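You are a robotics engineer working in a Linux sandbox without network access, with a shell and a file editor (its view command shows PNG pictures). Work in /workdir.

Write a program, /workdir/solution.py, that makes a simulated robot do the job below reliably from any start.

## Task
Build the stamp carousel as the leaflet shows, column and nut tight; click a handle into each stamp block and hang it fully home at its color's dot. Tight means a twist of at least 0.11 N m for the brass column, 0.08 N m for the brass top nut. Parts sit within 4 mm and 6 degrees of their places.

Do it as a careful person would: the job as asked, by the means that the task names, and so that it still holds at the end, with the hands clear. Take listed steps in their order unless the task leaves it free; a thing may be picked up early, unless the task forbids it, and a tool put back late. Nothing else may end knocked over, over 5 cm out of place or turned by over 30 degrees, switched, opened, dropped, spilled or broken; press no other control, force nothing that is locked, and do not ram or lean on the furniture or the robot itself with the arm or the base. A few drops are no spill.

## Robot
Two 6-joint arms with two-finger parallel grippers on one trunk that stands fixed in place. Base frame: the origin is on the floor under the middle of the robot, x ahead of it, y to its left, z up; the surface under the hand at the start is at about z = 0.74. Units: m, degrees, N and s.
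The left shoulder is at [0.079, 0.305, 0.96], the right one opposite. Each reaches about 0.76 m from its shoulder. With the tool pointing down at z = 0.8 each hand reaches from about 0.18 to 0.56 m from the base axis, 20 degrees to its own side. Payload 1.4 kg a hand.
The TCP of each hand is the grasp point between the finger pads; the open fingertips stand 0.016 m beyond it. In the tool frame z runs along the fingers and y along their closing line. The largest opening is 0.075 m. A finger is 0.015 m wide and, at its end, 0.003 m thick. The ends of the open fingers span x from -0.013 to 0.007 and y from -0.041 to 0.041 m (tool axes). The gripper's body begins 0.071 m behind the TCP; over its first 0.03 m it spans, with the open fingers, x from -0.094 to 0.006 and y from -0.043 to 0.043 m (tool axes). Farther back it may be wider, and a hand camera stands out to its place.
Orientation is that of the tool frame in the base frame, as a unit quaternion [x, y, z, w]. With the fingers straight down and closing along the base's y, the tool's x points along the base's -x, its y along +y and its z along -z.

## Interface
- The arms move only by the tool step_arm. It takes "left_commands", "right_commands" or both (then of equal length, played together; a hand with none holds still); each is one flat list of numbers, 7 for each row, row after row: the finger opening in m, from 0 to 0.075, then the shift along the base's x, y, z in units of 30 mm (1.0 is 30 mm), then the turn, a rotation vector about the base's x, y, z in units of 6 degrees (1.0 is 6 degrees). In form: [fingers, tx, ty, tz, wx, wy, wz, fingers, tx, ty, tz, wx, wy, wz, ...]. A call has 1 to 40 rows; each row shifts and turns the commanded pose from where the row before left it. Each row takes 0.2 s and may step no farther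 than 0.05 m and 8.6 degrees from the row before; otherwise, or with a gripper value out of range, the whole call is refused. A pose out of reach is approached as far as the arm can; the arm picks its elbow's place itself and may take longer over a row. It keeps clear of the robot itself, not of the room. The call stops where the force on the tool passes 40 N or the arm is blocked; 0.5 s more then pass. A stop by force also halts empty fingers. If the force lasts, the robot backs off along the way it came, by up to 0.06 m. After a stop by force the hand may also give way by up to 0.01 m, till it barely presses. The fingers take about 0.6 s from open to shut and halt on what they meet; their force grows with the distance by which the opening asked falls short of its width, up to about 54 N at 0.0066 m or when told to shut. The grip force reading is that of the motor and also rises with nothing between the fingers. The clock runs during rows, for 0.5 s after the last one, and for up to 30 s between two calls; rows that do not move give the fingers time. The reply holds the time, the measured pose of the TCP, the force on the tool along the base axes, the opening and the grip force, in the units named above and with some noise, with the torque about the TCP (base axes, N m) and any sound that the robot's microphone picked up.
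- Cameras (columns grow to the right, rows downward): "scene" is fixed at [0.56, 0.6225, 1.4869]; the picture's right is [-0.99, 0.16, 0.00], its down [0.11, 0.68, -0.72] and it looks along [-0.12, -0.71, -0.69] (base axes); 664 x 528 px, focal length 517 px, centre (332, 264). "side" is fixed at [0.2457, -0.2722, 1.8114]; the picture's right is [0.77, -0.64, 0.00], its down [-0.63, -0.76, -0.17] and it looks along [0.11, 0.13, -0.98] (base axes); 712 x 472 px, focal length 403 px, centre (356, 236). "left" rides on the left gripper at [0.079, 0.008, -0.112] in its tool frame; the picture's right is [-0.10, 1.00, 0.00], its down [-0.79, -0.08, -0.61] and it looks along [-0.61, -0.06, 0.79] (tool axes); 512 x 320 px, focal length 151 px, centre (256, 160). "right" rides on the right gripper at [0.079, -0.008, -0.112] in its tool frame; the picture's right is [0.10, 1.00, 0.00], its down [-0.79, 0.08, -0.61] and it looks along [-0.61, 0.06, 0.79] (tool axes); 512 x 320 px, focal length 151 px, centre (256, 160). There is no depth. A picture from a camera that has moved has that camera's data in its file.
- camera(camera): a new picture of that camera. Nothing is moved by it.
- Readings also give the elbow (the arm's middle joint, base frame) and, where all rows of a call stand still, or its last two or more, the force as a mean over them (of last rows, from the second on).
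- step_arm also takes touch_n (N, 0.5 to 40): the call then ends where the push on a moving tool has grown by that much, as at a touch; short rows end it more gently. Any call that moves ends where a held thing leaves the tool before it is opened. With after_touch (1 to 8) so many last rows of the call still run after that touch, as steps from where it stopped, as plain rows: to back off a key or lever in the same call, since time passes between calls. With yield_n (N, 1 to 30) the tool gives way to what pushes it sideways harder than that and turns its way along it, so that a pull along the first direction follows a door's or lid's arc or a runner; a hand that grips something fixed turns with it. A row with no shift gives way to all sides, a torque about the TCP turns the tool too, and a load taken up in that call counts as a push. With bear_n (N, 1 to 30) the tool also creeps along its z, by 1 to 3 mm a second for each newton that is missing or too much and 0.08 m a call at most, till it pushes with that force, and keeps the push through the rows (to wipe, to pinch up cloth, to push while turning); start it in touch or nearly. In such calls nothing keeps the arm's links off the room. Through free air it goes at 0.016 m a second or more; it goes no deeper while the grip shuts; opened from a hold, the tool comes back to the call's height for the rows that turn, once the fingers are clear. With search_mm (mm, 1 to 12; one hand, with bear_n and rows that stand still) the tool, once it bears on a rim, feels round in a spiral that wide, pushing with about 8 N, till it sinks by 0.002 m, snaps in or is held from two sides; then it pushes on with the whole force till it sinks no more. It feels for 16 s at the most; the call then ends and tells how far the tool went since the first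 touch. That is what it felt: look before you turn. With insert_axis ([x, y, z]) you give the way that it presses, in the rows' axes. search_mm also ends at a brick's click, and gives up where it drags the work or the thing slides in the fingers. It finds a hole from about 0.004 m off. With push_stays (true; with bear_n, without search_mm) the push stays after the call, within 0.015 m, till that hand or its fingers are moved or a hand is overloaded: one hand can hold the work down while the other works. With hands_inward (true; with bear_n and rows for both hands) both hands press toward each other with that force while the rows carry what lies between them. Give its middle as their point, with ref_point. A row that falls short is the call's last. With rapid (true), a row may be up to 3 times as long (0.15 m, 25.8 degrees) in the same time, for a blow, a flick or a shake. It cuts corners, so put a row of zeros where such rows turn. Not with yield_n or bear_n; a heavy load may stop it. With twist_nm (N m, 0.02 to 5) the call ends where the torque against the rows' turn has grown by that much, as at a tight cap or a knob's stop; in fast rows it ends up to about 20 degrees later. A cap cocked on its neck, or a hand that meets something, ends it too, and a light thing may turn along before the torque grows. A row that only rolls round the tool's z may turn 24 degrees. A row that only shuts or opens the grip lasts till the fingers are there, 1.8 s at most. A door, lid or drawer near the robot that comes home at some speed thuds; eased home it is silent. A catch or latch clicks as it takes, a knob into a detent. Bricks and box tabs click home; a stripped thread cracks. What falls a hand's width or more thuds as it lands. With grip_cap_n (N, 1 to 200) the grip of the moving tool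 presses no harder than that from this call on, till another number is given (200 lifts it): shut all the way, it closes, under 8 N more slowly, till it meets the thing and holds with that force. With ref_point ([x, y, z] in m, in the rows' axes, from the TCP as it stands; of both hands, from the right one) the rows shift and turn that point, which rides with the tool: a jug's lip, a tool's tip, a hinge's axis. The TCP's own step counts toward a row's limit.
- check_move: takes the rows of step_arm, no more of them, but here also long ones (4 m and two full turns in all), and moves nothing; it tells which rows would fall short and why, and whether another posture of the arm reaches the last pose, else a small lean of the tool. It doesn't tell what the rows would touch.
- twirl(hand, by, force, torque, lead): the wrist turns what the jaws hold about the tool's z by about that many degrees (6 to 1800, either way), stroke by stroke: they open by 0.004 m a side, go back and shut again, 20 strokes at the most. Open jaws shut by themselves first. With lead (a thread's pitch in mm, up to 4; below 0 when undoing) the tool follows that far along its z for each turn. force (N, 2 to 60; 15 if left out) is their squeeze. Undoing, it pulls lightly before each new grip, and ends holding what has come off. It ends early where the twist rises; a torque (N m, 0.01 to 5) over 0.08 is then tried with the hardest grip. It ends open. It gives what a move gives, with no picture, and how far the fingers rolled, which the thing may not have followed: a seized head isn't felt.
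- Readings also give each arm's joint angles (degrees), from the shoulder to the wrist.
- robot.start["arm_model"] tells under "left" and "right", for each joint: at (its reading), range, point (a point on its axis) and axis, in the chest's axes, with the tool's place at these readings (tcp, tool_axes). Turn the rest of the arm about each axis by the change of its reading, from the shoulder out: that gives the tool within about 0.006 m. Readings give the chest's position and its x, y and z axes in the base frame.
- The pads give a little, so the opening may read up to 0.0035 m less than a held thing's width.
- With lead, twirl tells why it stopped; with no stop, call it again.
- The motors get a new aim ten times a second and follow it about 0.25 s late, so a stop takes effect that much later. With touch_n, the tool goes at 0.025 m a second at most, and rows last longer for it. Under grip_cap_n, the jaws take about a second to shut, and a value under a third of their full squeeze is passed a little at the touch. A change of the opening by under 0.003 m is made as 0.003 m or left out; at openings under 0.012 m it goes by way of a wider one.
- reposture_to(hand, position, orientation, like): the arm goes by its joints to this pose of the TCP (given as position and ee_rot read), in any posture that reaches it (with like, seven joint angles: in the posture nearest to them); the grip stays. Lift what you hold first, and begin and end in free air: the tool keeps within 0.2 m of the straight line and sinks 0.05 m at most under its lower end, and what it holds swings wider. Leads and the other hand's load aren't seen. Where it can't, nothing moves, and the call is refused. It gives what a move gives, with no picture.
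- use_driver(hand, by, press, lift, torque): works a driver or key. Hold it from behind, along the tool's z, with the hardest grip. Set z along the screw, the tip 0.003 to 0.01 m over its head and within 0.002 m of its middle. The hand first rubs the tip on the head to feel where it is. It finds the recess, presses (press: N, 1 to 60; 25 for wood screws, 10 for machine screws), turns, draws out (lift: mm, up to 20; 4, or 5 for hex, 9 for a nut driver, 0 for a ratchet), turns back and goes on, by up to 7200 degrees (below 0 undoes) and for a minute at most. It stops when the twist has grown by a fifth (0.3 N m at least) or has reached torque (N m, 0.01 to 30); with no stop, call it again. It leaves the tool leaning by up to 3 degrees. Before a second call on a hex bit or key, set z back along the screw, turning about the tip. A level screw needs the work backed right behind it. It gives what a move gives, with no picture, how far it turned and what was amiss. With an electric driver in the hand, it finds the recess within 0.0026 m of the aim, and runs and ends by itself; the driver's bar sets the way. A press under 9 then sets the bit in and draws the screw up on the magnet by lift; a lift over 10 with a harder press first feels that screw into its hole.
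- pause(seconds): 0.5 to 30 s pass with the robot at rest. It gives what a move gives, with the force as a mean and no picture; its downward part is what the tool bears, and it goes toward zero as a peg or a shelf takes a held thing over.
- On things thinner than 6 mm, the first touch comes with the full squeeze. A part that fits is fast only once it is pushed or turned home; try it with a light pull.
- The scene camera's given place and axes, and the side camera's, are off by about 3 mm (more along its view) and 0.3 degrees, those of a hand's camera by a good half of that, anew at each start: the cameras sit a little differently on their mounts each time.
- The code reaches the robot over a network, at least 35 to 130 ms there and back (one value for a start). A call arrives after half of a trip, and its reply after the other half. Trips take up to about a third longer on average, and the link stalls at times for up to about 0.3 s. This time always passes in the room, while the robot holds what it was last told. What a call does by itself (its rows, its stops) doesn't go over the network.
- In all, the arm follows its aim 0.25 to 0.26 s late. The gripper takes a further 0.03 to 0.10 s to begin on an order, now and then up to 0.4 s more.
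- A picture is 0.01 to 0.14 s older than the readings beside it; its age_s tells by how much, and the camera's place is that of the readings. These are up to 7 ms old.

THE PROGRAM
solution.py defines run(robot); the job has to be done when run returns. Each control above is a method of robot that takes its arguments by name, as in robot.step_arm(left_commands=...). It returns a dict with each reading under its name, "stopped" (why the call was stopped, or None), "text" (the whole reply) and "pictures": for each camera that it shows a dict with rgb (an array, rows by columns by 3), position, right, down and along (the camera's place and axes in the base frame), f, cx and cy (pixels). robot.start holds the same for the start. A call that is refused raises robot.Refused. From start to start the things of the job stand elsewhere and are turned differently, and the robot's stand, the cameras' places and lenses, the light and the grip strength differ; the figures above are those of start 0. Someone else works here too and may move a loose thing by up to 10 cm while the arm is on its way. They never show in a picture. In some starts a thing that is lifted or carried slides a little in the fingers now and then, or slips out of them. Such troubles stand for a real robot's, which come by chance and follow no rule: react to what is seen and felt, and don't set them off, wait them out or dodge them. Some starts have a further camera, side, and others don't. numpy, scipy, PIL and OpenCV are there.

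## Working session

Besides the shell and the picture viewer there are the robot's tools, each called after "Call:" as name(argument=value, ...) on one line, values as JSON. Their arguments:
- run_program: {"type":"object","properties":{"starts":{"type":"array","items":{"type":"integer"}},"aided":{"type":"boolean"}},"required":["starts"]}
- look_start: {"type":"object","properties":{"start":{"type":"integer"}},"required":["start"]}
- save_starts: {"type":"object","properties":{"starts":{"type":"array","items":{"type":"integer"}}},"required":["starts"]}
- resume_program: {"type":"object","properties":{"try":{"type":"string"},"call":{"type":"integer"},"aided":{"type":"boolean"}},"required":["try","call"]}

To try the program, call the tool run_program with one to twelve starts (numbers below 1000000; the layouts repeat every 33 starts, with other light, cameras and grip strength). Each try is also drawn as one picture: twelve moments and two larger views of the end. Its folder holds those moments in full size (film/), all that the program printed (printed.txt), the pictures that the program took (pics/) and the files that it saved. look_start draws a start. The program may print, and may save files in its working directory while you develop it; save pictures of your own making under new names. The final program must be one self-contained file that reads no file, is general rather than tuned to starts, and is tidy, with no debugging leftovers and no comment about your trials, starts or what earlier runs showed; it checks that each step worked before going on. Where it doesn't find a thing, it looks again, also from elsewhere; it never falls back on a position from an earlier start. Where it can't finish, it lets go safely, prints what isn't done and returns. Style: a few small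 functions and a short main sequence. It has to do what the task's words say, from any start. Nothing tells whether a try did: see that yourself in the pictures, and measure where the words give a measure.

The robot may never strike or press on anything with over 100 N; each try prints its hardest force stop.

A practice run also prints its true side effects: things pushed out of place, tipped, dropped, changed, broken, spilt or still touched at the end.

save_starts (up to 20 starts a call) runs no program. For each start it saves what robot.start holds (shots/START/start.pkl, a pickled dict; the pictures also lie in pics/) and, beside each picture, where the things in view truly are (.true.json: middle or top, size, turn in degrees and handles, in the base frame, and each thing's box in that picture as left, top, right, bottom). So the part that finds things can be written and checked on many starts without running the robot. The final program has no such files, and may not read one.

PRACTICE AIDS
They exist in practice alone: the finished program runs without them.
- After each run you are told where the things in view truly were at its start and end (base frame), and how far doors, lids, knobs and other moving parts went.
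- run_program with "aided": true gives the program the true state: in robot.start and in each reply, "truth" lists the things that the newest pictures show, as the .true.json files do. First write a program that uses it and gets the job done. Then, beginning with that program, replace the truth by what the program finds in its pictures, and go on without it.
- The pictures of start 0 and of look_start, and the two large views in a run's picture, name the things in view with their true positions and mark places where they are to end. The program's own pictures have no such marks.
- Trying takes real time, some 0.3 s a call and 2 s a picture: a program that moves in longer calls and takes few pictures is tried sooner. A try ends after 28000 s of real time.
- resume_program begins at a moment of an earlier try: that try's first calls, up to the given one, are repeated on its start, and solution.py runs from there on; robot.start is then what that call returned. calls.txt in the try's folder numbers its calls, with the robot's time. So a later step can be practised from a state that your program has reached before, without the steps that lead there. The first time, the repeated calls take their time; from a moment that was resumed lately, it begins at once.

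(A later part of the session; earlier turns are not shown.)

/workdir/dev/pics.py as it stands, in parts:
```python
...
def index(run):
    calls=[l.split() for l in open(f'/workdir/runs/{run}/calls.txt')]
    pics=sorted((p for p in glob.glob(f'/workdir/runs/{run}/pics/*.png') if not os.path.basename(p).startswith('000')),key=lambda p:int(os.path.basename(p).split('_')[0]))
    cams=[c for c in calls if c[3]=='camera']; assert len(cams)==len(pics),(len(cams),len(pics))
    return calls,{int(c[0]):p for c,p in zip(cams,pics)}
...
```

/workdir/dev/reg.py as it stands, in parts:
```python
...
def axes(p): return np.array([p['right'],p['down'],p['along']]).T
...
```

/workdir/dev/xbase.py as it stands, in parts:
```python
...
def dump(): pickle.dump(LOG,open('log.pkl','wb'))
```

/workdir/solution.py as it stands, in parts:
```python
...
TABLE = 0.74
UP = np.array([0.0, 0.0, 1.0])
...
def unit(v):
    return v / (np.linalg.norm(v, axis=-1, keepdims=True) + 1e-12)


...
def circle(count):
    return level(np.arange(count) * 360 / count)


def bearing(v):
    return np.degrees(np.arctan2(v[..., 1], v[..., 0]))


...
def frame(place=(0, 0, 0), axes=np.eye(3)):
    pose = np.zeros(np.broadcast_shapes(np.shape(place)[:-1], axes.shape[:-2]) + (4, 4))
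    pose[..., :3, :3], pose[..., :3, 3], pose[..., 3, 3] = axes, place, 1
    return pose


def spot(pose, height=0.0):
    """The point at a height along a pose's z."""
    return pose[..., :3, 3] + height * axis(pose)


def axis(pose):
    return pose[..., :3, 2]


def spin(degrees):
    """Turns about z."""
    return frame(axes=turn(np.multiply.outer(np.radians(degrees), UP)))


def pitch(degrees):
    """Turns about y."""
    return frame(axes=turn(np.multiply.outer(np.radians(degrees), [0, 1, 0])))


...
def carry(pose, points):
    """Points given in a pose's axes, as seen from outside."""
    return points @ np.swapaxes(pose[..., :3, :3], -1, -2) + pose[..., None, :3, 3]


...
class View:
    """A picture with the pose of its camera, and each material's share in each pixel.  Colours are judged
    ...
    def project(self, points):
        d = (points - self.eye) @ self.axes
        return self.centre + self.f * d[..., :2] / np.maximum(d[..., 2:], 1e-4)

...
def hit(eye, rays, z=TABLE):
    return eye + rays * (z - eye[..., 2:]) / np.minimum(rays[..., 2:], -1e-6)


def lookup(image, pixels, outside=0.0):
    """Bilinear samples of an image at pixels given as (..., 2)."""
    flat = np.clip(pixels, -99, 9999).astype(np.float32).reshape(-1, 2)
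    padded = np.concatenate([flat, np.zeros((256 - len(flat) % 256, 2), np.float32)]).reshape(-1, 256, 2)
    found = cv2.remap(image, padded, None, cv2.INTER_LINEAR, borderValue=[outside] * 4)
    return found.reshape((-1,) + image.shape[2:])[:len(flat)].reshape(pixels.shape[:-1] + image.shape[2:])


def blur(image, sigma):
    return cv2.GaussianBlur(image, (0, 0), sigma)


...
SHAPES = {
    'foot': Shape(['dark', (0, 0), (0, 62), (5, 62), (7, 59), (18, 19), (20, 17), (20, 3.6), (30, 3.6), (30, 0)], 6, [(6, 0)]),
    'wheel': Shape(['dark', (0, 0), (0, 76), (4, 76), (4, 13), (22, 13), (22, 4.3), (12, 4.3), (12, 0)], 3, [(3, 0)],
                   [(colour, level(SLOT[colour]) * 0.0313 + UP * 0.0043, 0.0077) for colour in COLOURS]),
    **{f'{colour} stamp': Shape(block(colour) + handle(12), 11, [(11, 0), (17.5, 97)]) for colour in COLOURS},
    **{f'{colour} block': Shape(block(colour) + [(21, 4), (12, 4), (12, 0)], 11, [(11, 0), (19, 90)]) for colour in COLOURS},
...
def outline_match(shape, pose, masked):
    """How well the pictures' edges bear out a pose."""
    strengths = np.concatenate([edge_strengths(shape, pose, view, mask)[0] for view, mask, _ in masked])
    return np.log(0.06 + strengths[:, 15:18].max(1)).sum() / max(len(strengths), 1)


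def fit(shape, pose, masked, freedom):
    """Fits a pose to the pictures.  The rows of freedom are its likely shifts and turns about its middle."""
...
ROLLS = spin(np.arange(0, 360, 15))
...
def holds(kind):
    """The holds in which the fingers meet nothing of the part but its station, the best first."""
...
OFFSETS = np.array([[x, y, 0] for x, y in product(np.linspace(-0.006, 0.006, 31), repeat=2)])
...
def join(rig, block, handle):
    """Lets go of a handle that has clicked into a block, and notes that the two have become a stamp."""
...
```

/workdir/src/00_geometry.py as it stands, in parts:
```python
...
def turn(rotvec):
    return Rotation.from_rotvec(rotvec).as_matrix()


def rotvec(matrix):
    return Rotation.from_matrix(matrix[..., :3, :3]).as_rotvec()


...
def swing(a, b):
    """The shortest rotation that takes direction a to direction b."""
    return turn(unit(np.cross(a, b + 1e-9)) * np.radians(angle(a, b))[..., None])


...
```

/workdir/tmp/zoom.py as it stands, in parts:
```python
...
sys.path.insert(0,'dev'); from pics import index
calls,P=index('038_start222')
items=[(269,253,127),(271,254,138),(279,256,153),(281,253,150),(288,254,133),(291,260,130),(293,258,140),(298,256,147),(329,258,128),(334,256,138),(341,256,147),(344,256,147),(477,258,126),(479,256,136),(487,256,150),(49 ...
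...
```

```bash
cd /workdir && cat > tmp/nutt.py <<'E'
import sys,cv2,json,time,numpy as np
sys.path.insert(0,'dev'); sys.path.insert(0,'.'); from pics import index
from solution import *
calls,P=index('038_start222')
def load(p,usual=None):
    d=json.load(open(p.replace('.png','.json'))); d['rgb']=cv2.imread(p)[...,::-1].copy(); return View(d,usual)
U={c:load(f'runs/038_start222/pics/000_{c}.png').usual for c in('left','right')}
items=[(269,253,127,'lie'),(271,254,138,'lie'),(288,254,133,'lie'),(291,260,130,'up'),(293,258,140,'up'),(329,258,128,'inv'),(334,256,138,'inv'),(477,258,126,'inv'),(479,256,136,'inv'),(673,258,128,'inv'),(675,257,134,'inv'),(692,258,130,'lie')]
shape=SHAPES['nut']
def hole(view,pose):
    pts=carry(pose,np.array([[x,y,0] for x in np.linspace(-.002,.002,7) for y in np.linspace(-.002,.002,7)]))
    ring=(circle(12)*0.0058)@pose[:3,:3].T
    t=view.tones[...,2]
    r=np.sort(lookup(t,view.project(pts[:,None]+ring)),1)[:,2]
    return (r-lookup(t,view.project(pts))).max() if -axis(pose)@unit(view.eye-spot(pose))>0.35 else 0
for c,x,y,truth in items:
    v=load(P[c],U[P[c].split('_')[-1][:-4]])
    ray=v.axes@np.array([(x-v.centre[0])/v.f,(y-v.centre[1])/v.f,1]); m=hit(v.eye,ray,TABLE+0.0125)
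    masked=[(v,v.clear,1.0)]; res=[]; t=time.time()
    for name,tilt,yaw in [('up',0,0),('inv',180,0)]+[('lie',90,a) for a in range(0,360,30)]:
        pose=frame(m)@spin(yaw)@pitch(tilt)@frame(-UP*shape.middle)
        p,s=fit(shape,pose,masked,np.diag([.003,.003,.002,.005,.005,.15]))
        res.append((name,yaw,s,outline_match(shape,p,masked),hole(v,p)))
    l=max(res[2:],key=lambda r:r[2]+r[3])
    print(c,truth,'|',' | '.join('%s%d a%.2f o%.2f h%.2f'%r for r in (res[0],res[1],l)),'maxh %.2f'%max(r[4] for r in res[2:]),'%.1fs'%(time.time()-t))
E
python tmp/nutt.py
```

```text
269 lie | up0 a0.63 o-0.42 h0.00 | inv0 a0.66 o-0.53 h0.14 | lie300 a0.70 o-0.42 h0.11 maxh 0.11 0.6s
271 lie | up0 a0.69 o-0.41 h0.00 | inv0 a0.67 o-0.58 h0.19 | lie180 a0.74 o-0.50 h0.00 maxh 0.11 0.6s
288 lie | up0 a0.60 o-0.59 h0.00 | inv0 a0.61 o-0.73 h0.13 | lie150 a0.64 o-0.57 h0.00 maxh 0.02 0.6s
291 up | up0 a0.47 o-0.94 h0.00 | inv0 a0.47 o-1.02 h0.24 | lie270 a0.52 o-0.88 h0.00 maxh 0.00 0.6s
293 up | up0 a0.50 o-0.99 h0.00 | inv0 a0.51 o-1.05 h0.23 | lie270 a0.55 o-0.96 h0.00 maxh 0.06 0.6s
329 inv | up0 a0.34 o-1.08 h0.00 | inv0 a0.33 o-1.13 h0.23 | lie210 a0.40 o-1.10 h0.00 maxh 0.12 0.6s
334 inv | up0 a0.36 o-1.27 h0.00 | inv0 a0.38 o-1.28 h0.28 | lie210 a0.43 o-1.17 h0.00 maxh 0.09 0.6s
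477 inv | up0 a0.75 o-0.54 h0.00 | inv0 a0.70 o-0.67 h0.02 | lie0 a0.76 o-0.48 h0.51 maxh 0.53 0.6s
479 inv | up0 a0.69 o-0.59 h0.00 | inv0 a0.69 o-0.74 h0.13 | lie0 a0.70 o-0.57 h0.74 maxh 0.74 0.6s
673 inv | up0 a0.32 o-0.95 h0.00 | inv0 a0.29 o-1.07 h0.35 | lie210 a0.37 o-1.02 h0.00 maxh 0.00 0.6s
675 inv | up0 a0.51 o-0.73 h0.00 | inv0 a0.50 o-0.85 h0.55 | lie210 a0.59 o-0.69 h0.00 maxh 0.00 0.6s
692 lie | up0 a0.78 o-0.63 h0.00 | inv0 a0.77 o-0.56 h0.00 | lie270 a0.77 o-0.50 h0.09 maxh 0.71 0.6s
```

```bash
cd /workdir && ls shots | head -40 | tr '\n' ' '; ls runs/038_start222; head -3 runs/038_start222/calls.txt; python - <<'E'
import json,glob
print(json.load(open(glob.glob('shots/3/pics/*scene*.true.json')[0])) if glob.glob('shots/3/pics/*scene*.true.json') else glob.glob('shots/3/*'))
E
grep -n "class Part" -A40 src/30_shapes.py | cut -d- -f2- | cut -c1-160; grep -n "^PAD\|^DOWN\|^OPEN" src/*.py; grep -l "width" runs/03[0-5]*/printed.txt | head -3; grep -h "test" runs/03[0-5]*/printed.txt | head -12 | cut -c1-200
```

```text
0 1 10 11 12 120 13 14 15 16 17 18 19 2 20 21 22 23 24 25 26 27 28 29 3 30 31 32 33 34 35 36 37 38 39 4 49 5 54 56 calls.txt
film
film.png
pics
printed.txt
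solution.py
1 2.9 s step_arm
2 5.1 s step_arm
3 5.1 s camera
{'time_s': 0.0, 'things': [{'name': 'carousel foot', 'centre': [0.453, -0.177, 0.755], 'size': [0.124, 0.124, 0.03], 'yaw': 78.0, 'tilt': 0, 'foot_top_z': [0.74, 0.77], 'box': [311, 264, 379, 310]}, {'name': 'slotted wheel', 'centre': [0.598, -0.613, 0.751], 'size': [0.152, 0.15, 0.022], 'yaw': 107.0, 'tilt': 0, 'foot_top_z': [0.74, 0.762], 'box': [237, 156, 301, 189]}, {'name': 'red stamp block', 'centre': [0.616, 0.015, 0.75], 'size': [0.038, 0.038, 0.021], 'yaw': 79.0, 'tilt': 0, 'foot_top_z': [0.74, 0.761], 'box': [238, 353, 264, 379]}, {'name': 'orange stamp block', 'centre': [0.493, 0.085, 0.75], 'size': [0.038, 0.038, 0.021], 'yaw': 122.0, 'tilt': 0, 'foot_top_z': [0.74, 0.761], 'box': [320, 383, 346, 411]}, {'name': 'yellow stamp block', 'centre': [0.656, -0.099, 0.75], 'size': [0.038, 0.038, 0.021], 'yaw': -62.0, 'tilt': 0, 'foot_top_z': [0.74, 0.761], 'box': [218, 306, 242, 329]}, {'name': 'green stamp block', 'centre': [0.52, -0.012, 0.75], 'size': [0.038, 0.038, 0.021], 'yaw': -107.0, 'tilt': 0, 'foot_top_z': [0.74, 0.761], 'box': [300, 338, 324, 363]}, {'name': 'blue stamp block', 'centre': [0.422, 0.005, 0.75], 'size': [0.038, 0.038, 0.021], 'yaw': 49.0, 'tilt': 0, 'foot_top_z': [0.74, 0.761], 'box': [362, 343, 386, 368]}, {'name': 'purple stamp block', 'centre': [0.672, 0.177, 0.75], 'size': [0.038, 0.038, 0.021], 'yaw': -141.0, 'tilt': 0, 'foot_top_z': [0.74, 0.761], 'box': [189, 441, 220, 474]}, {'name': 'brass column', 'centre': [0.687, -0.217, 0.754], 'size': [0.03, 0.03, 0.117], 'yaw': -133.0, 'tilt': 91, 'foot_top_z': [0.737, 0.77], 'box': [187, 259, 241, 296]}, {'name': 'brass top nut', 'centre': [0.454, -0.566, 0.752], 'size': [0.026, 0.026, 0.024], 'yaw': 51.0, 'tilt': 0, 'foot_top_z': [0.74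, 0.764], 'box': [325, 170, 336, 183]}, {'name': 'stamp handle', 'centre': [0.324, -0.241, 0.752], 'size': [0.025, 0.025, 0.059], 'yaw': 97.0, 'tilt': 90, 'foot_top_z': [0.74, 0.765], 'box': [399, 246, 416, 269]}, {'name': 'stamp handle', 'centre': [0.351, -0.339, 0.751], 'size': [0.025, 0.025, 0.059], 'yaw': 160.0, 'tilt': 82, 'foot_top_z': [0.732, 0.769], 'box': [378, 218, 395, 241]}, {'name': 'stamp handle', 'centre': [0.335, -0.427, 0.752], 'size': [0.025, 0.025, 0.059], 'yaw': 98.0, 'tilt': 90, 'foot_top_z': [0.74, 0.765], 'box': [381, 196, 396, 215]}, {'name': 'stamp handle', 'centre': [0.538, -0.375, 0.752], 'size': [0.025, 0.025, 0.059], 'yaw': -28.0, 'tilt': 90, 'foot_top_z': [0.74, 0.765], 'box': [283, 218, 310, 232]}, {'name': 'stamp handle', 'centre': [0.448, -0.41, 0.774], 'size': [0.025, 0.025, 0.059], 'yaw': -90.0, 'tilt': 0, 'foot_top_z': [0.745, 0.804], 'box': [332, 190, 344, 214]}, {'name': 'stamp handle', 'centre': [0.372, -0.498, 0.752], 'size': [0.025, 0.025, 0.059], 'yaw': -20.0, 'tilt': 90, 'foot_top_z': [0.74, 0.765], 'box': [356, 185, 382, 197]}]}
125:class Part:
    """A part with its pose: on the table, in a hand, or built into the carousel."""

    def __init__(self, kind, pose):
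        self.kind, self.shape, self.mount = kind, SHAPES[kind], pose
        self.holder, self.score, self.turned = None, 1.0, 0.0
        self.built = self.sure = False      # let go of in the carousel, and seen to be right there
        self.missed = False     # a hand went for it, or tried to fit it, in vain

    @property
    def pose(self):
        return self.holder.pose() @ self.mount if self.holder else self.mount

    @pose.setter
    def pose(self, pose):
        self.mount = inverse(self.holder.pose()) @ pose if self.holder else pose

    @property
    def middle(self):
        return spot(self.pose, self.shape.middle)

    @property
    def surface(self):
        return carry(self.pose, self.shape.surface)

    def pass_to(self, arm):
        """Notes that a hand, or none, holds the part from now on."""
        pose = self.pose
        if self.holder:
            self.holder.load = None
        if arm:
            arm.load = self
        self.holder = arm
        self.pose = pose


def slab(*levels):
    """Corners of a convex piece of the hand, from levels (z, least x, most x, least y, most y) in mm."""
    return np.array([[x, y, z] for z, *box in levels for x in box[:2] for y in box[2:]]) / 1000


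src/00_geometry.py:17:DOWN = np.diag([-1.0, 1.0, -1.0])
src/00_geometry.py:18:OPEN = 0.075
src/30_shapes.py:172:PAD = np.array([-0.004, 0.0, 0.008])        # the middle of the finger pads
```

```bash
cd /workdir && cat > tmp/nut2.py <<'E'
import sys,cv2,json,glob,os,numpy as np
sys.path.insert(0,'dev'); from pics import index
out=[]
for run in sorted(glob.glob('runs/03[68]_start*')):
    n=int(run.split('start')[-1])
    if run.endswith('222'): continue
    nut=[t for t in json.load(open(glob.glob(f'shots/{n%33}/pics/*scene*.true.json')[0]))['things'] if 'nut' in t['name']][0]['centre']
    pics=sorted((p for p in glob.glob(run+'/pics/*.json') if not os.path.basename(p).startswith('000') and 'scene' not in p),key=lambda p:int(os.path.basename(p).split('_')[0]))[:70]
    hits=[]
    for i,p in enumerate(pics):
        d=json.load(open(p)); r=np.array(nut)-d['position']; z=r@d['along']
        x,y=256+d['f']*(r@d['right'])/z,160+d['f']*(r@d['down'])/z
        if 0.1<z<0.21 and abs(x-256)<14 and 110<y<160: hits.append(i)
    for i in hits:
        if i+1 in hits and i+2<len(pics): out.append(pics[i+2]); break
print(len(out))
calls,P=index('038_start222')
out+=[P[c].replace('.png','.json') for c in (279,281,298,341,344,487,490,682)]
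json.dump(out,open('tmp/inhand.json','w'))
ims=[]
for p in out:
    im=cv2.imread(p.replace('.json','.png')); im=np.uint8(255*(im/255)**0.6)[148-26:148+26,256-26:256+26]
    im=cv2.resize(im,(208,208),interpolation=cv2.INTER_CUBIC); cv2.putText(im,p.split('/')[1][-3:]+p.split('_')[-1][0],(3,14),0,0.5,(0,255,255)); ims.append(im)
ims+=[0*ims[0]]*(-len(ims)%7)
cv2.imwrite('tmp/n2.png',np.vstack([np.hstack(ims[i:i+7]) for i in range(0,len(ims),7)]))
E
python tmp/nut2.py; grep -n "def show" -A6 src/*.py dev/*.py | head -12; grep -rh "test\b" runs/0[23]*/printed.txt | head -8 | cut -c1-200
```

```text
22
dev/fake.py:7:def show(*a): pass
dev/fake.py-8-def mm(v): return str(np.round(np.array(v)*1000,1))
dev/fake.py-9-def holdstr(h): return 's%.0f t%d o%.0f c%.1f' % (h.height * 1000, h.tilt, h.opening * 1000, h.cost)
dev/fake.py-10-SLACK=SLACK*1e-3; STIFFNESS=STIFFNESS*1e3
dev/fake.py-11-class Kin:
dev/fake.py-12-    Refused=KeyError
dev/fake.py-13-    def __init__(s,start): s.start=start; s.state={k:v for k,v in start.items() if k!='pictures'}; s.t=0; s.n=0; s.strokes=0; s.worst=(1,'')
--
dev/harness.py:25:def show(arm, tag=''):
dev/harness.py-26-    T = arm.pose(); L = arm.rig.robot.last; h = arm.name
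dev/harness.py-27-    note(f"#{arm.rig.robot.n} t={L['time_s']:.0f} {tag} {h[0]}", np.round(spot(T)*1000, 1), 'lean %.0f yaw %.0f' % (angle(axis(T), -UP), bearing(-T[:3, 0])), 'F', L[h+'_ft_force'], 'Tz', L[h+'_ft_torque'][2], 'w', L[h+'_grip_width'], (L['stopped'] or '')[:50], arm.rig.heard[-30:])
dev/harness.py-28-def truths(rig, name, cams=('scene',)):
```

View /workdir/tmp/n2.png

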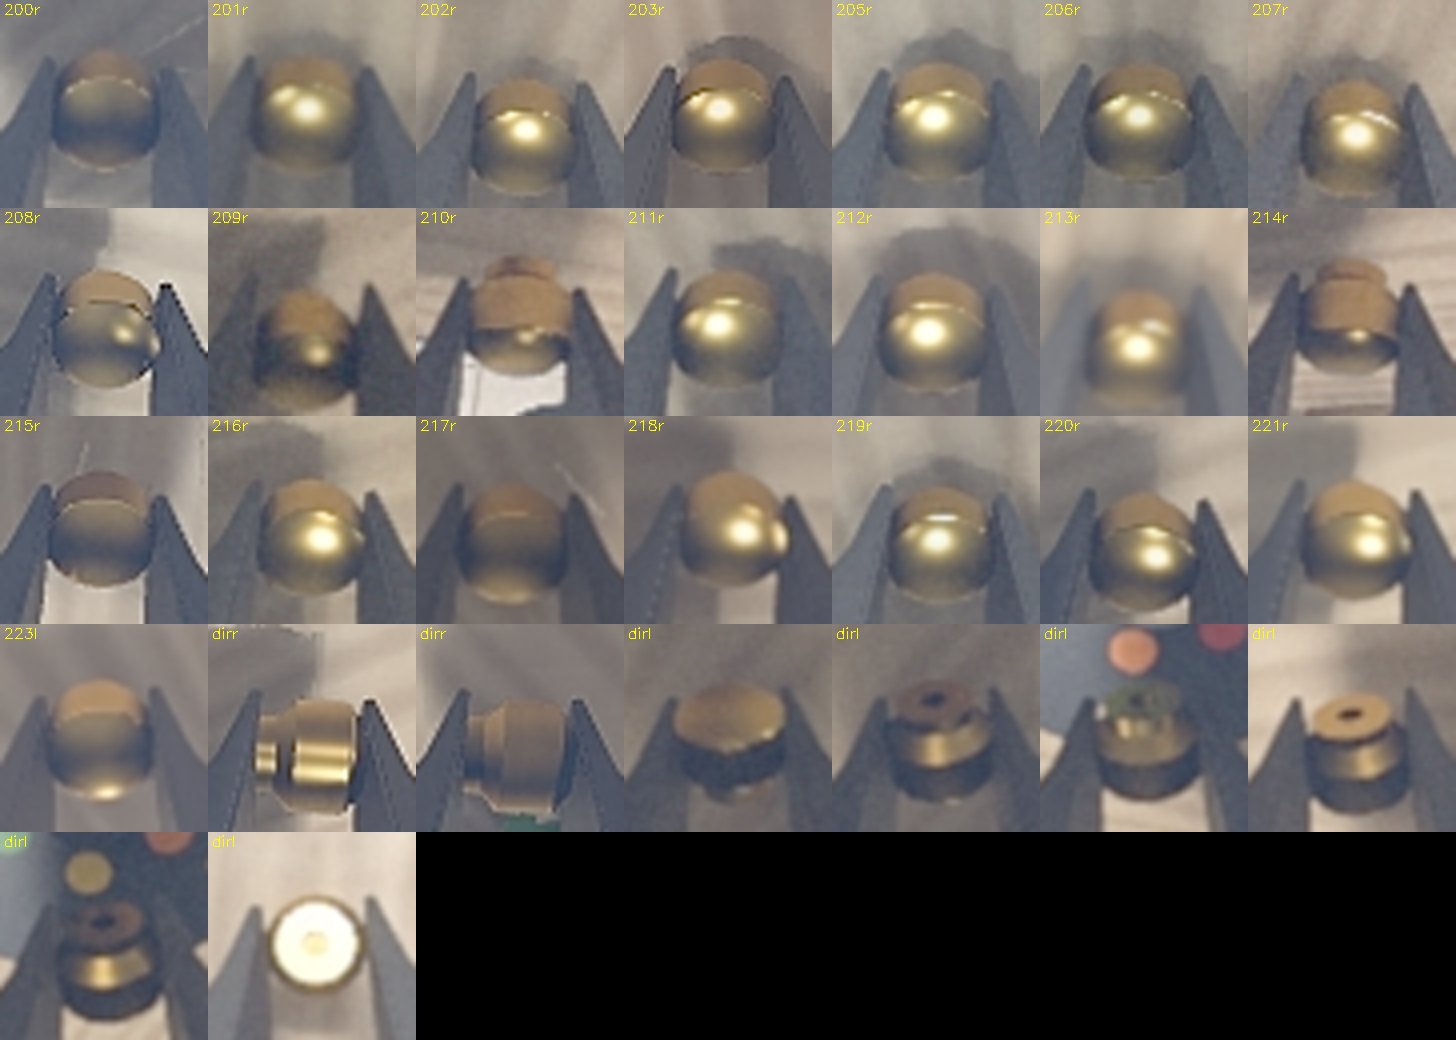

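```bash
cd /workdir && cat > tmp/nut3.py <<'E'
import sys,cv2,json,glob,os,numpy as np
sys.path.insert(0,'dev'); sys.path.insert(0,'.'); from pics import index
from solution import *
def load(p):
    def one(p,usual=None):
        d=json.load(open(p)); d['rgb']=cv2.imread(p.replace('.json','.png'))[...,::-1].copy(); return View(d,usual)
    return one(p,one(os.path.dirname(p)+'/000_'+p.split('_')[-1]).usual)
shape=SHAPES['nut']
def thread_sign(pose,view):
    if -axis(pose)@unit(view.eye-spot(pose))<0.4: return 0.0
    places=carry(pose,OFFSETS[::5]/2.5); bright=blur(view.tones[...,2],0.5)
    rim=np.sort(lookup(bright,view.project(places[:,None]+circle(12)*0.0058@pose[:3,:3].T)))[:,1]
    return (rim-lookup(bright,view.project(places))).max()
def judge(v,m):
    masked=[(v,v.clear,1.0)]
    p,s=fit(shape,frame(m-UP*shape.middle),masked,np.diag([.003,.003,.0005,.005,.005,.15])); m=spot(p,shape.middle)
    poses=frame(m)@np.array([pitch(180),*(ROLLS@pitch(90))])@frame(-UP*shape.middle)
    h=np.array([thread_sign(p,v) for p in poses]); return h[0],h[1:].max(),(bearing(-axis(poses[1+h[1:].argmax()]))-bearing(v.eye-m)+180)%360-180
calls,P=index('038_start222')
for c,x,y,truth in [(269,253,127,'side'),(271,254,138,'side'),(288,254,133,'side'),(291,260,130,'dome'),(293,258,140,'dome'),(329,258,128,'hole'),(334,256,138,'hole'),(477,258,126,'hole'),(479,256,136,'hole'),(673,258,128,'inv'),(675,257,134,'inv'),(692,258,130,'hole')]:
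    v=load(P[c].replace('.png','.json'))
    print(c,truth,'inv %.2f lie %.2f at %d'%judge(v,hit(v.eye,v.axes@np.array([(x-v.centre[0])/v.f,(y-v.centre[1])/v.f,1]),TABLE+0.0125)))
for p in json.load(open('tmp/inhand.json'))[:22]:
    pics=sorted((q for q in glob.glob(os.path.dirname(p)+'/*.json') if not os.path.basename(q).startswith('000') and 'scene' not in q),key=lambda p:int(os.path.basename(p).split('_')[0]))
    v=load(pics[pics.index(p)-1]); im=cv2.imread(pics[pics.index(p)-1].replace('.json','.png'))
    b=blur(np.float32(v.shares['brass']),5)[120:160,240:272]; y,x=np.unravel_index(b.argmax(),b.shape); x+=240; y+=120
    print(p.split('/')[1],x,y,'inv %.2f lie %.2f at %d'%judge(v,hit(v.eye,v.axes@np.array([(x-v.centre[0])/v.f,(y-v.centre[1])/v.f,1]),TABLE+0.0125)))
E
python tmp/nut3.py
```

```text
269 side inv 0.10 lie 0.00 at 27
271 side inv 0.15 lie 0.00 at 42
288 side inv 0.15 lie 0.00 at -47
291 dome inv 0.23 lie 0.00 at 53
293 dome inv 0.23 lie 0.05 at 8
329 hole inv 0.21 lie 0.00 at 51
334 hole inv 0.24 lie 0.17 at 8
477 hole inv 0.12 lie 0.00 at 9
479 hole inv 0.11 lie 0.58 at 8
673 inv inv 0.28 lie 0.00 at 78
675 inv inv 0.46 lie 0.00 at 77
692 hole inv 0.00 lie 0.69 at -4
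036_start200 253 132 inv 0.03 lie 0.03 at 9
036_start201 257 130 inv -0.00 lie 0.10 at 13
036_start202 255 134 inv 0.05 lie 0.12 at 22
036_start203 253 132 inv 0.01 lie 0.03 at -5
036_start205 254 131 inv 0.03 lie 0.05 at -16
036_start206 253 132 inv 0.03 lie 0.07 at -6
036_start207 256 136 inv 0.04 lie 0.00 at 71
036_start208 257 131 inv 0.08 lie 0.13 at -27
036_start209 255 134 inv 0.01 lie 0.03 at 2
036_start210 262 137 inv -0.01 lie 0.03 at 47
036_start211 253 133 inv 0.04 lie 0.07 at 0
038_start212 255 134 inv 0.03 lie 0.01 at -11
038_start213 254 137 inv 0.04 lie 0.06 at 6
038_start214 261 135 inv -0.17 lie 0.06 at 34
038_start215 257 143 inv 0.08 lie 0.05 at 1
038_start216 258 135 inv 0.01 lie 0.06 at -14
038_start217 249 142 inv -0.04 lie 0.03 at 0
038_start218 257 135 inv -0.01 lie 0.03 at -24
038_start219 257 136 inv 0.04 lie 0.07 at -11
038_start220 258 137 inv 0.02 lie 0.01 at -17
038_start221 257 133 inv -0.00 lie 0.02 at -18
038_start223 256 133 inv -0.08 lie 0.00 at -51
```

```bash
cd /workdir && cat > tmp/nut4.py <<'E'
import sys,cv2,json,glob,os,numpy as np
sys.path.insert(0,'dev'); sys.path.insert(0,'.'); from pics import index
from solution import *
def load(p):
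    def one(p,usual=None):
        d=json.load(open(p)); d['rgb']=cv2.imread(p.replace('.json','.png'))[...,::-1].copy(); return View(d,usual)
    return one(p,one(os.path.dirname(p)+'/000_'+p.split('_')[-1]).usual)
shape=SHAPES['nut']
def thread_sign(pose,view,div,k,rad):
    places=carry(pose,OFFSETS/div); bright=blur(view.tones[...,2],0.5)
    rim=np.sort(lookup(bright,view.project(places[:,None]+circle(12)*rad@pose[:3,:3].T)))[:,k]
    return (rim-lookup(bright,view.project(places))).max()
print([(h.tilt,np.round(spot(h.mount,0.012)*1000,1),round(h.cost,1),h.opening) for h in holds('nut') if h.tilt==0][:4])
for p in json.load(open('tmp/inhand.json')):
    v=load(p); s=1 if 'left' in p else -1
    M=np.array([[-.1*s,1,0],[-.79,-.08*s,-.61],[-.61,-.06*s,.79]]).T
    R=v.axes@turn(rotvec(M)).T; T=frame(v.eye-R@[.079,.008*s,-.112],R)
    m=carry(T,np.array([[-.004,0,.008]]))[0]; row=[]
    for div,k,rad in ((1.2,1,.0058),(1.2,0,.0058),(1.2,1,.005),(0.9,1,.0058)):
        row.append('%5.2f %5.2f'%tuple(thread_sign(frame(m,R@r)@frame(-UP*.012),v,div,k,rad) for r in (np.eye(3),swing(UP,np.array([-1.,0,0])))))
    print(p.split('/')[1][-3:],p.split('/')[-1][:9],np.round(v.project(m)),' | '.join(row))
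E
python tmp/nut4.py; grep -n "def swing" -A6 src/00_geometry.py; grep -n "def pitch" -A3 src/00_geometry.py;  grep -n "def circle" -A3 src/*.py; cat dev/fake2.py; sed -n 11,90p dev/fake.py
```

```text
[(0, array([-4. ,  0. ,  5.5]), np.float64(0.9), np.float64(0.046)), (0, array([-8. ,  0. ,  5.5]), np.float64(1.0), np.float64(0.046)), (0, array([-4. ,  0. ,  8.5]), np.float64(1.1), np.float64(0.046)), (0, array([-8. ,  0. ,  8.5]), np.float64(1.3), np.float64(0.046))]
200 324_right [255. 152.] -0.03 -0.05 | -0.07 -0.06 | -0.01 -0.02 |  0.07 -0.04
201 277_right [255. 152.] -0.03  0.01 | -0.09  0.01 | -0.04  0.02 |  0.12  0.02
202 340_right [255. 152.] -0.06  0.12 | -0.10  0.10 | -0.04  0.11 |  0.13  0.11
203 238_right [255. 152.] -0.03  0.05 | -0.11  0.03 | -0.07  0.08 |  0.09  0.17
205 286_right [255. 152.] -0.03  0.07 | -0.15  0.06 | -0.06  0.07 |  0.02  0.07
206 345_right [255. 152.] -0.04  0.06 | -0.10  0.05 | -0.05  0.06 |  0.15  0.06
207 289_right [255. 152.] -0.06  0.11 | -0.18  0.11 | -0.07  0.10 | -0.00  0.11
208 252_right [255. 152.]  0.18  0.02 |  0.16  0.02 |  0.12  0.03 |  0.17  0.12
209 256_right [255. 152.]  0.08 -0.01 | -0.04 -0.01 |  0.07  0.01 |  0.12  0.05
210 309_right [255. 152.] -0.03  0.13 | -0.24  0.05 | -0.03  0.09 |  0.16  0.22
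211 291_right [255. 152.] -0.01 -0.01 | -0.08 -0.02 | -0.03  0.01 |  0.05  0.00
212 268_right [255. 152.] -0.08  0.04 | -0.14  0.02 | -0.07  0.06 |  0.02  0.04
213 353_right [255. 152.] -0.07  0.07 | -0.11  0.06 | -0.06  0.06 | -0.05  0.07
214 294_right [255. 152.]  0.03  0.14 | -0.04  0.09 | -0.03  0.07 |  0.16  0.16
215 230_right [255. 152.]  0.04  0.06 | -0.03  0.04 |  0.02  0.05 |  0.12  0.06
216 293_right [255. 152.] -0.01  0.02 | -0.14 -0.02 | -0.03  0.04 |  0.02  0.04
217 273_right [255. 152.] -0.01  0.00 | -0.08 -0.03 | -0.03  0.00 |  0.18  0.02
218 208_right [255. 152.]  0.06  0.03 | -0.13 -0.00 | -0.00  0.02 |  0.19  0.04
219 267_right [255. 152.] -0.04  0.09 | -0.13  0.08 | -0.05  0.08 |  0.12  0.09
220 243_right [255. 152.] -0.04  0.03 | -0.14  0.01 | -0.01  0.02 |  0.03  0.03
221 239_right [255. 152.]  0.01 -0.01 | -0.09 -0.02 |  0.00 -0.00 |  0.08 -0.01
223 305_left. [256. 152.] -0.05  0.02 | -0.11  0.02 | -0.06  0.03 |  0.07  0.02
dir 320_right [255. 152.]  0.41 -0.04 |  0.26 -0.05 |  0.39 -0.04 |  0.47 -0.01
dir 322_right [255. 152.]  0.05  0.03 |  0.02  0.03 |  0.04  0.03 |  0.05  0.04
dir 340_left. [256. 152.]  0.08  0.11 |  0.07  0.10 |  0.09  0.09 |  0.08  0.12
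dir 385_left. [256. 152.]  0.13  0.50 |  0.07  0.50 |  0.05  0.49 |  0.16  0.50
dir 388_left. [256. 152.]  0.10  0.34 | -0.03  0.32 |  0.03  0.34 |  0.19  0.35
dir 535_left. [256. 152.]  0.08  1.20 |  0.03  1.18 |  0.06  1.19 |  0.20  1.20
dir 538_left. [256. 152.]  0.08  0.42 |  0.06  0.42 |  0.07  0.42 |  0.08  0.41
dir 735_left. [256. 152.]  0.29  0.14 |  0.20  0.07 |  0.26  0.15 |  0.29  0.14
62:def swing(a, b):
63-    """The shortest rotation that takes direction a to direction b."""
64-    return turn(unit(np.cross(a, b + 1e-9)) * np.radians(angle(a, b))[..., None])
65-
66-
67-def attitude(yaw, lean=0.0, toward=0.0):
68-    """Tool axes: fingers down, turned by yaw, then leant so that they point toward a bearing."""
92:def pitch(degrees):
93-    """Turns about y."""
94-    return frame(axes=turn(np.multiply.outer(np.radians(degrees), [0, 1, 0])))
95-
src/00_geometry.py:50:def circle(count):
src/00_geometry.py-51-    return level(np.arange(count) * 360 / count)
src/00_geometry.py-52-
src/00_geometry.py-53-
"""odd poses: python fake2.py N"""
src=open('/workdir/dev/fake.py').read(); exec(src[:src.index('for n in map(int')])
n=int(sys.argv[1]); rig=world(n); OUT=[]; rig.robot.step=''
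stand_foot(rig); f=the(rig,'foot')
for k,z in (('column',.02),('wheel',.105),('nut',0)):
    if z: p=the(rig,k); p.pose=frame(spot(f.pose,z)); p.built=p.sure=True
f.built=f.sure=True
def lay(p,h,t,yaw): p.pose=frame(at_height(p.middle,TABLE+h/1000))@spin(yaw)@pitch(t)@frame(-UP*p.shape.middle)
import copy
def trial(name,setup,step):
    global OUT
    keep=[(p,p.kind,p.shape,p.pose.copy()) for p in rig.parts]; stock=list(rig.stock)
    setup(); OUT=[]; t=time.process_time(); ok=attempt(rig,step); print(name,ok,'cpu%.0f'%(time.process_time()-t),*OUT,flush=True)
    for a in rig.arms:
        a.mishaps=[]
        if a.load: a.load.pass_to(None)
    park(rig); rig.parts=[k[0] for k in keep]; rig.stock=stock
    for p,k,s,pose in keep:
        p.kind,p.shape,p.pose,p.missed=k,s,pose,False
        if k=='nut': p.built=p.sure=False; p.turned=0
def stamp(yaw):
    b=the(rig,'red block'); b.kind='red stamp'; b.shape=SHAPES[b.kind]; rig.stock[rig.stock.index('red block')]=b.kind; lay(b,17.5,97,yaw)
Y=float(sys.argv[2])
trial('nut lying',lambda:lay(the(rig,'nut'),13,90,Y),fit_nut)
trial('nut flipped',lambda:lay(the(rig,'nut'),12,180,Y),fit_nut)
trial('block lying',lambda:lay(the(rig,'red block'),19,90,Y),partial(click_handle,'red'))
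trial('block flipped',lambda:lay(the(rig,'red block'),10,180,Y),partial(click_handle,'red'))
trial('stamp lying',lambda:stamp(Y),partial(hang_stamp,'red'))
class Kin:
    Refused=KeyError
    def __init__(s,start): s.start=start; s.state={k:v for k,v in start.items() if k!='pictures'}; s.t=0; s.n=0; s.strokes=0; s.worst=(1,'')
    def step_arm(s,**k):
        s.n+=1; stopped=None
        for arm in s.rig.arms:
            if arm.name+'_commands' not in k: continue
            rows=np.reshape(k[arm.name+'_commands'],(-1,7)); T=arm.chain.pose(arm.q); s.t+=0.2*len(rows)+0.6
            for r in rows:
                T=nudged(T,np.r_[r[1:4]*.03,np.radians(r[4:]*6)]); q=arm.chain.solve(T)
                if np.isnan(q).any() or (q<arm.chain.limits[0]).any() or (q>arm.chain.limits[1]).any(): print('   OUT OF RANGE',arm.name,s.step,np.degrees(q).round(0)); break
            if 'twist_nm' in k: s.strokes+=1
            s.state[arm.name+'_ft_torque']=[0,0,0.4*(s.strokes>=8)]
            j=np.zeros(7); j[JOINTS]=np.degrees(q); n=arm.name
            s.state.update({n+'_joint angles':j,n+'_position':spot(T),n+'_ee_rot':Rotation.from_matrix(T[:3,:3]).as_quat(),n+'_grip_width':rows[-1,0] if rows[-1,0]>0 else s.w})
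        return dict(s.state,stopped=stopped,text='heard: snap')
def look(arm):
    class V: eye=carry(arm.pose(),np.array([[.079,0,-.112]]))[0]
    return V
Arm.look=look; Rig.scene=lambda s:None
def measured(rig,part,views,least=0): return True
def survey(rig): park(rig)
look_everywhere=survey
def check_hanging(rig,stamp,views): stamp.pose=frame(slot(the(rig,'wheel'),stamp.shape.material,HOME)); stamp.built=stamp.sure=True
_close=close
def close(arm,w,f=200): arm.rig.robot.w=w; _close(arm,w)
def peck(arm,tool,carrying,above): arm.line(frame(-UP*0.008*(above<0.01))@tool); arm.rig.robot.strokes=0; arm.rig.robot.t+=12
_route=route
def route(rig,part,goal):
    t=time.process_time(); r=_route(rig,part,goal); note('    route',part.kind,part.middle.round(2),'%.1f'%r[0],' | '.join(a.name[0].upper()+' '+holdstr(h) for a,h in r[1]),'%.1fs'%(time.process_time()-t)); COST[id(r[1])]=r[0]; return r
COST={}; _take=take
def take(part,steps):
    OUT.append(part.kind.split()[0][:3]+('S' if 'stamp' in part.kind else '')+':'+''.join(a.name[0].upper() for a,h in steps)+'%.0f'%COST[id(steps)]); return _take(part,steps)
def world(n):
    st=start(n); k=Kin(st); rig=k.rig=Rig(k); rig.calibration.state[:]=0
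    if os.path.exists(f'/workdir/tmp/w{n}.pkl') and n!=7:
        d,P=pickle.load(open(f'/workdir/tmp/w{n}.pkl','rb')); rig.table=object.__new__(Table); rig.table.__dict__=d; rig.parts=[Part(k,p) for k,p,s in P]
    else:
        rig.parts=[Part(p.kind,p.pose) for p in tparts(n,[t for t in truth(n) if 'rack' not in t['name']])]
        V=[View(st['pictures'][c]) for c in ('scene','side') if c in st['pictures']]; rig.table=tb=Table(V); tb.bare|=GRID[...,0]<0.6; tb.note_clutter(rig.parts)
    return rig
for n in map(int,sys.argv[1:]):
    rig=world(n); OUT=[]; t=time.process_time()
    if os.environ.get('FAR'): a=unit(level(-69.5)-UP*0.026); the(rig,'column').pose=frame(np.array([.729,-.156,.7535])-a*0.0585,swing(UP,a))
    for name,step in steps():
        rig.robot.step=name; note(name)
        try: step(rig)
        except Trouble as e:
            OUT.append(f'**{name}: {e}**')
            if 'stamp' not in name and 'handle' not in name: break
            for a in rig.arms:
                if a.load: a.load.pass_to(None)
    print(n,rig.builder and rig.builder.name[0],np.round(rig.site,2)[:2],'t%.0f'%rig.robot.t,'cpu%.0f'%(time.process_time()-t),*OUT,flush=True)
```

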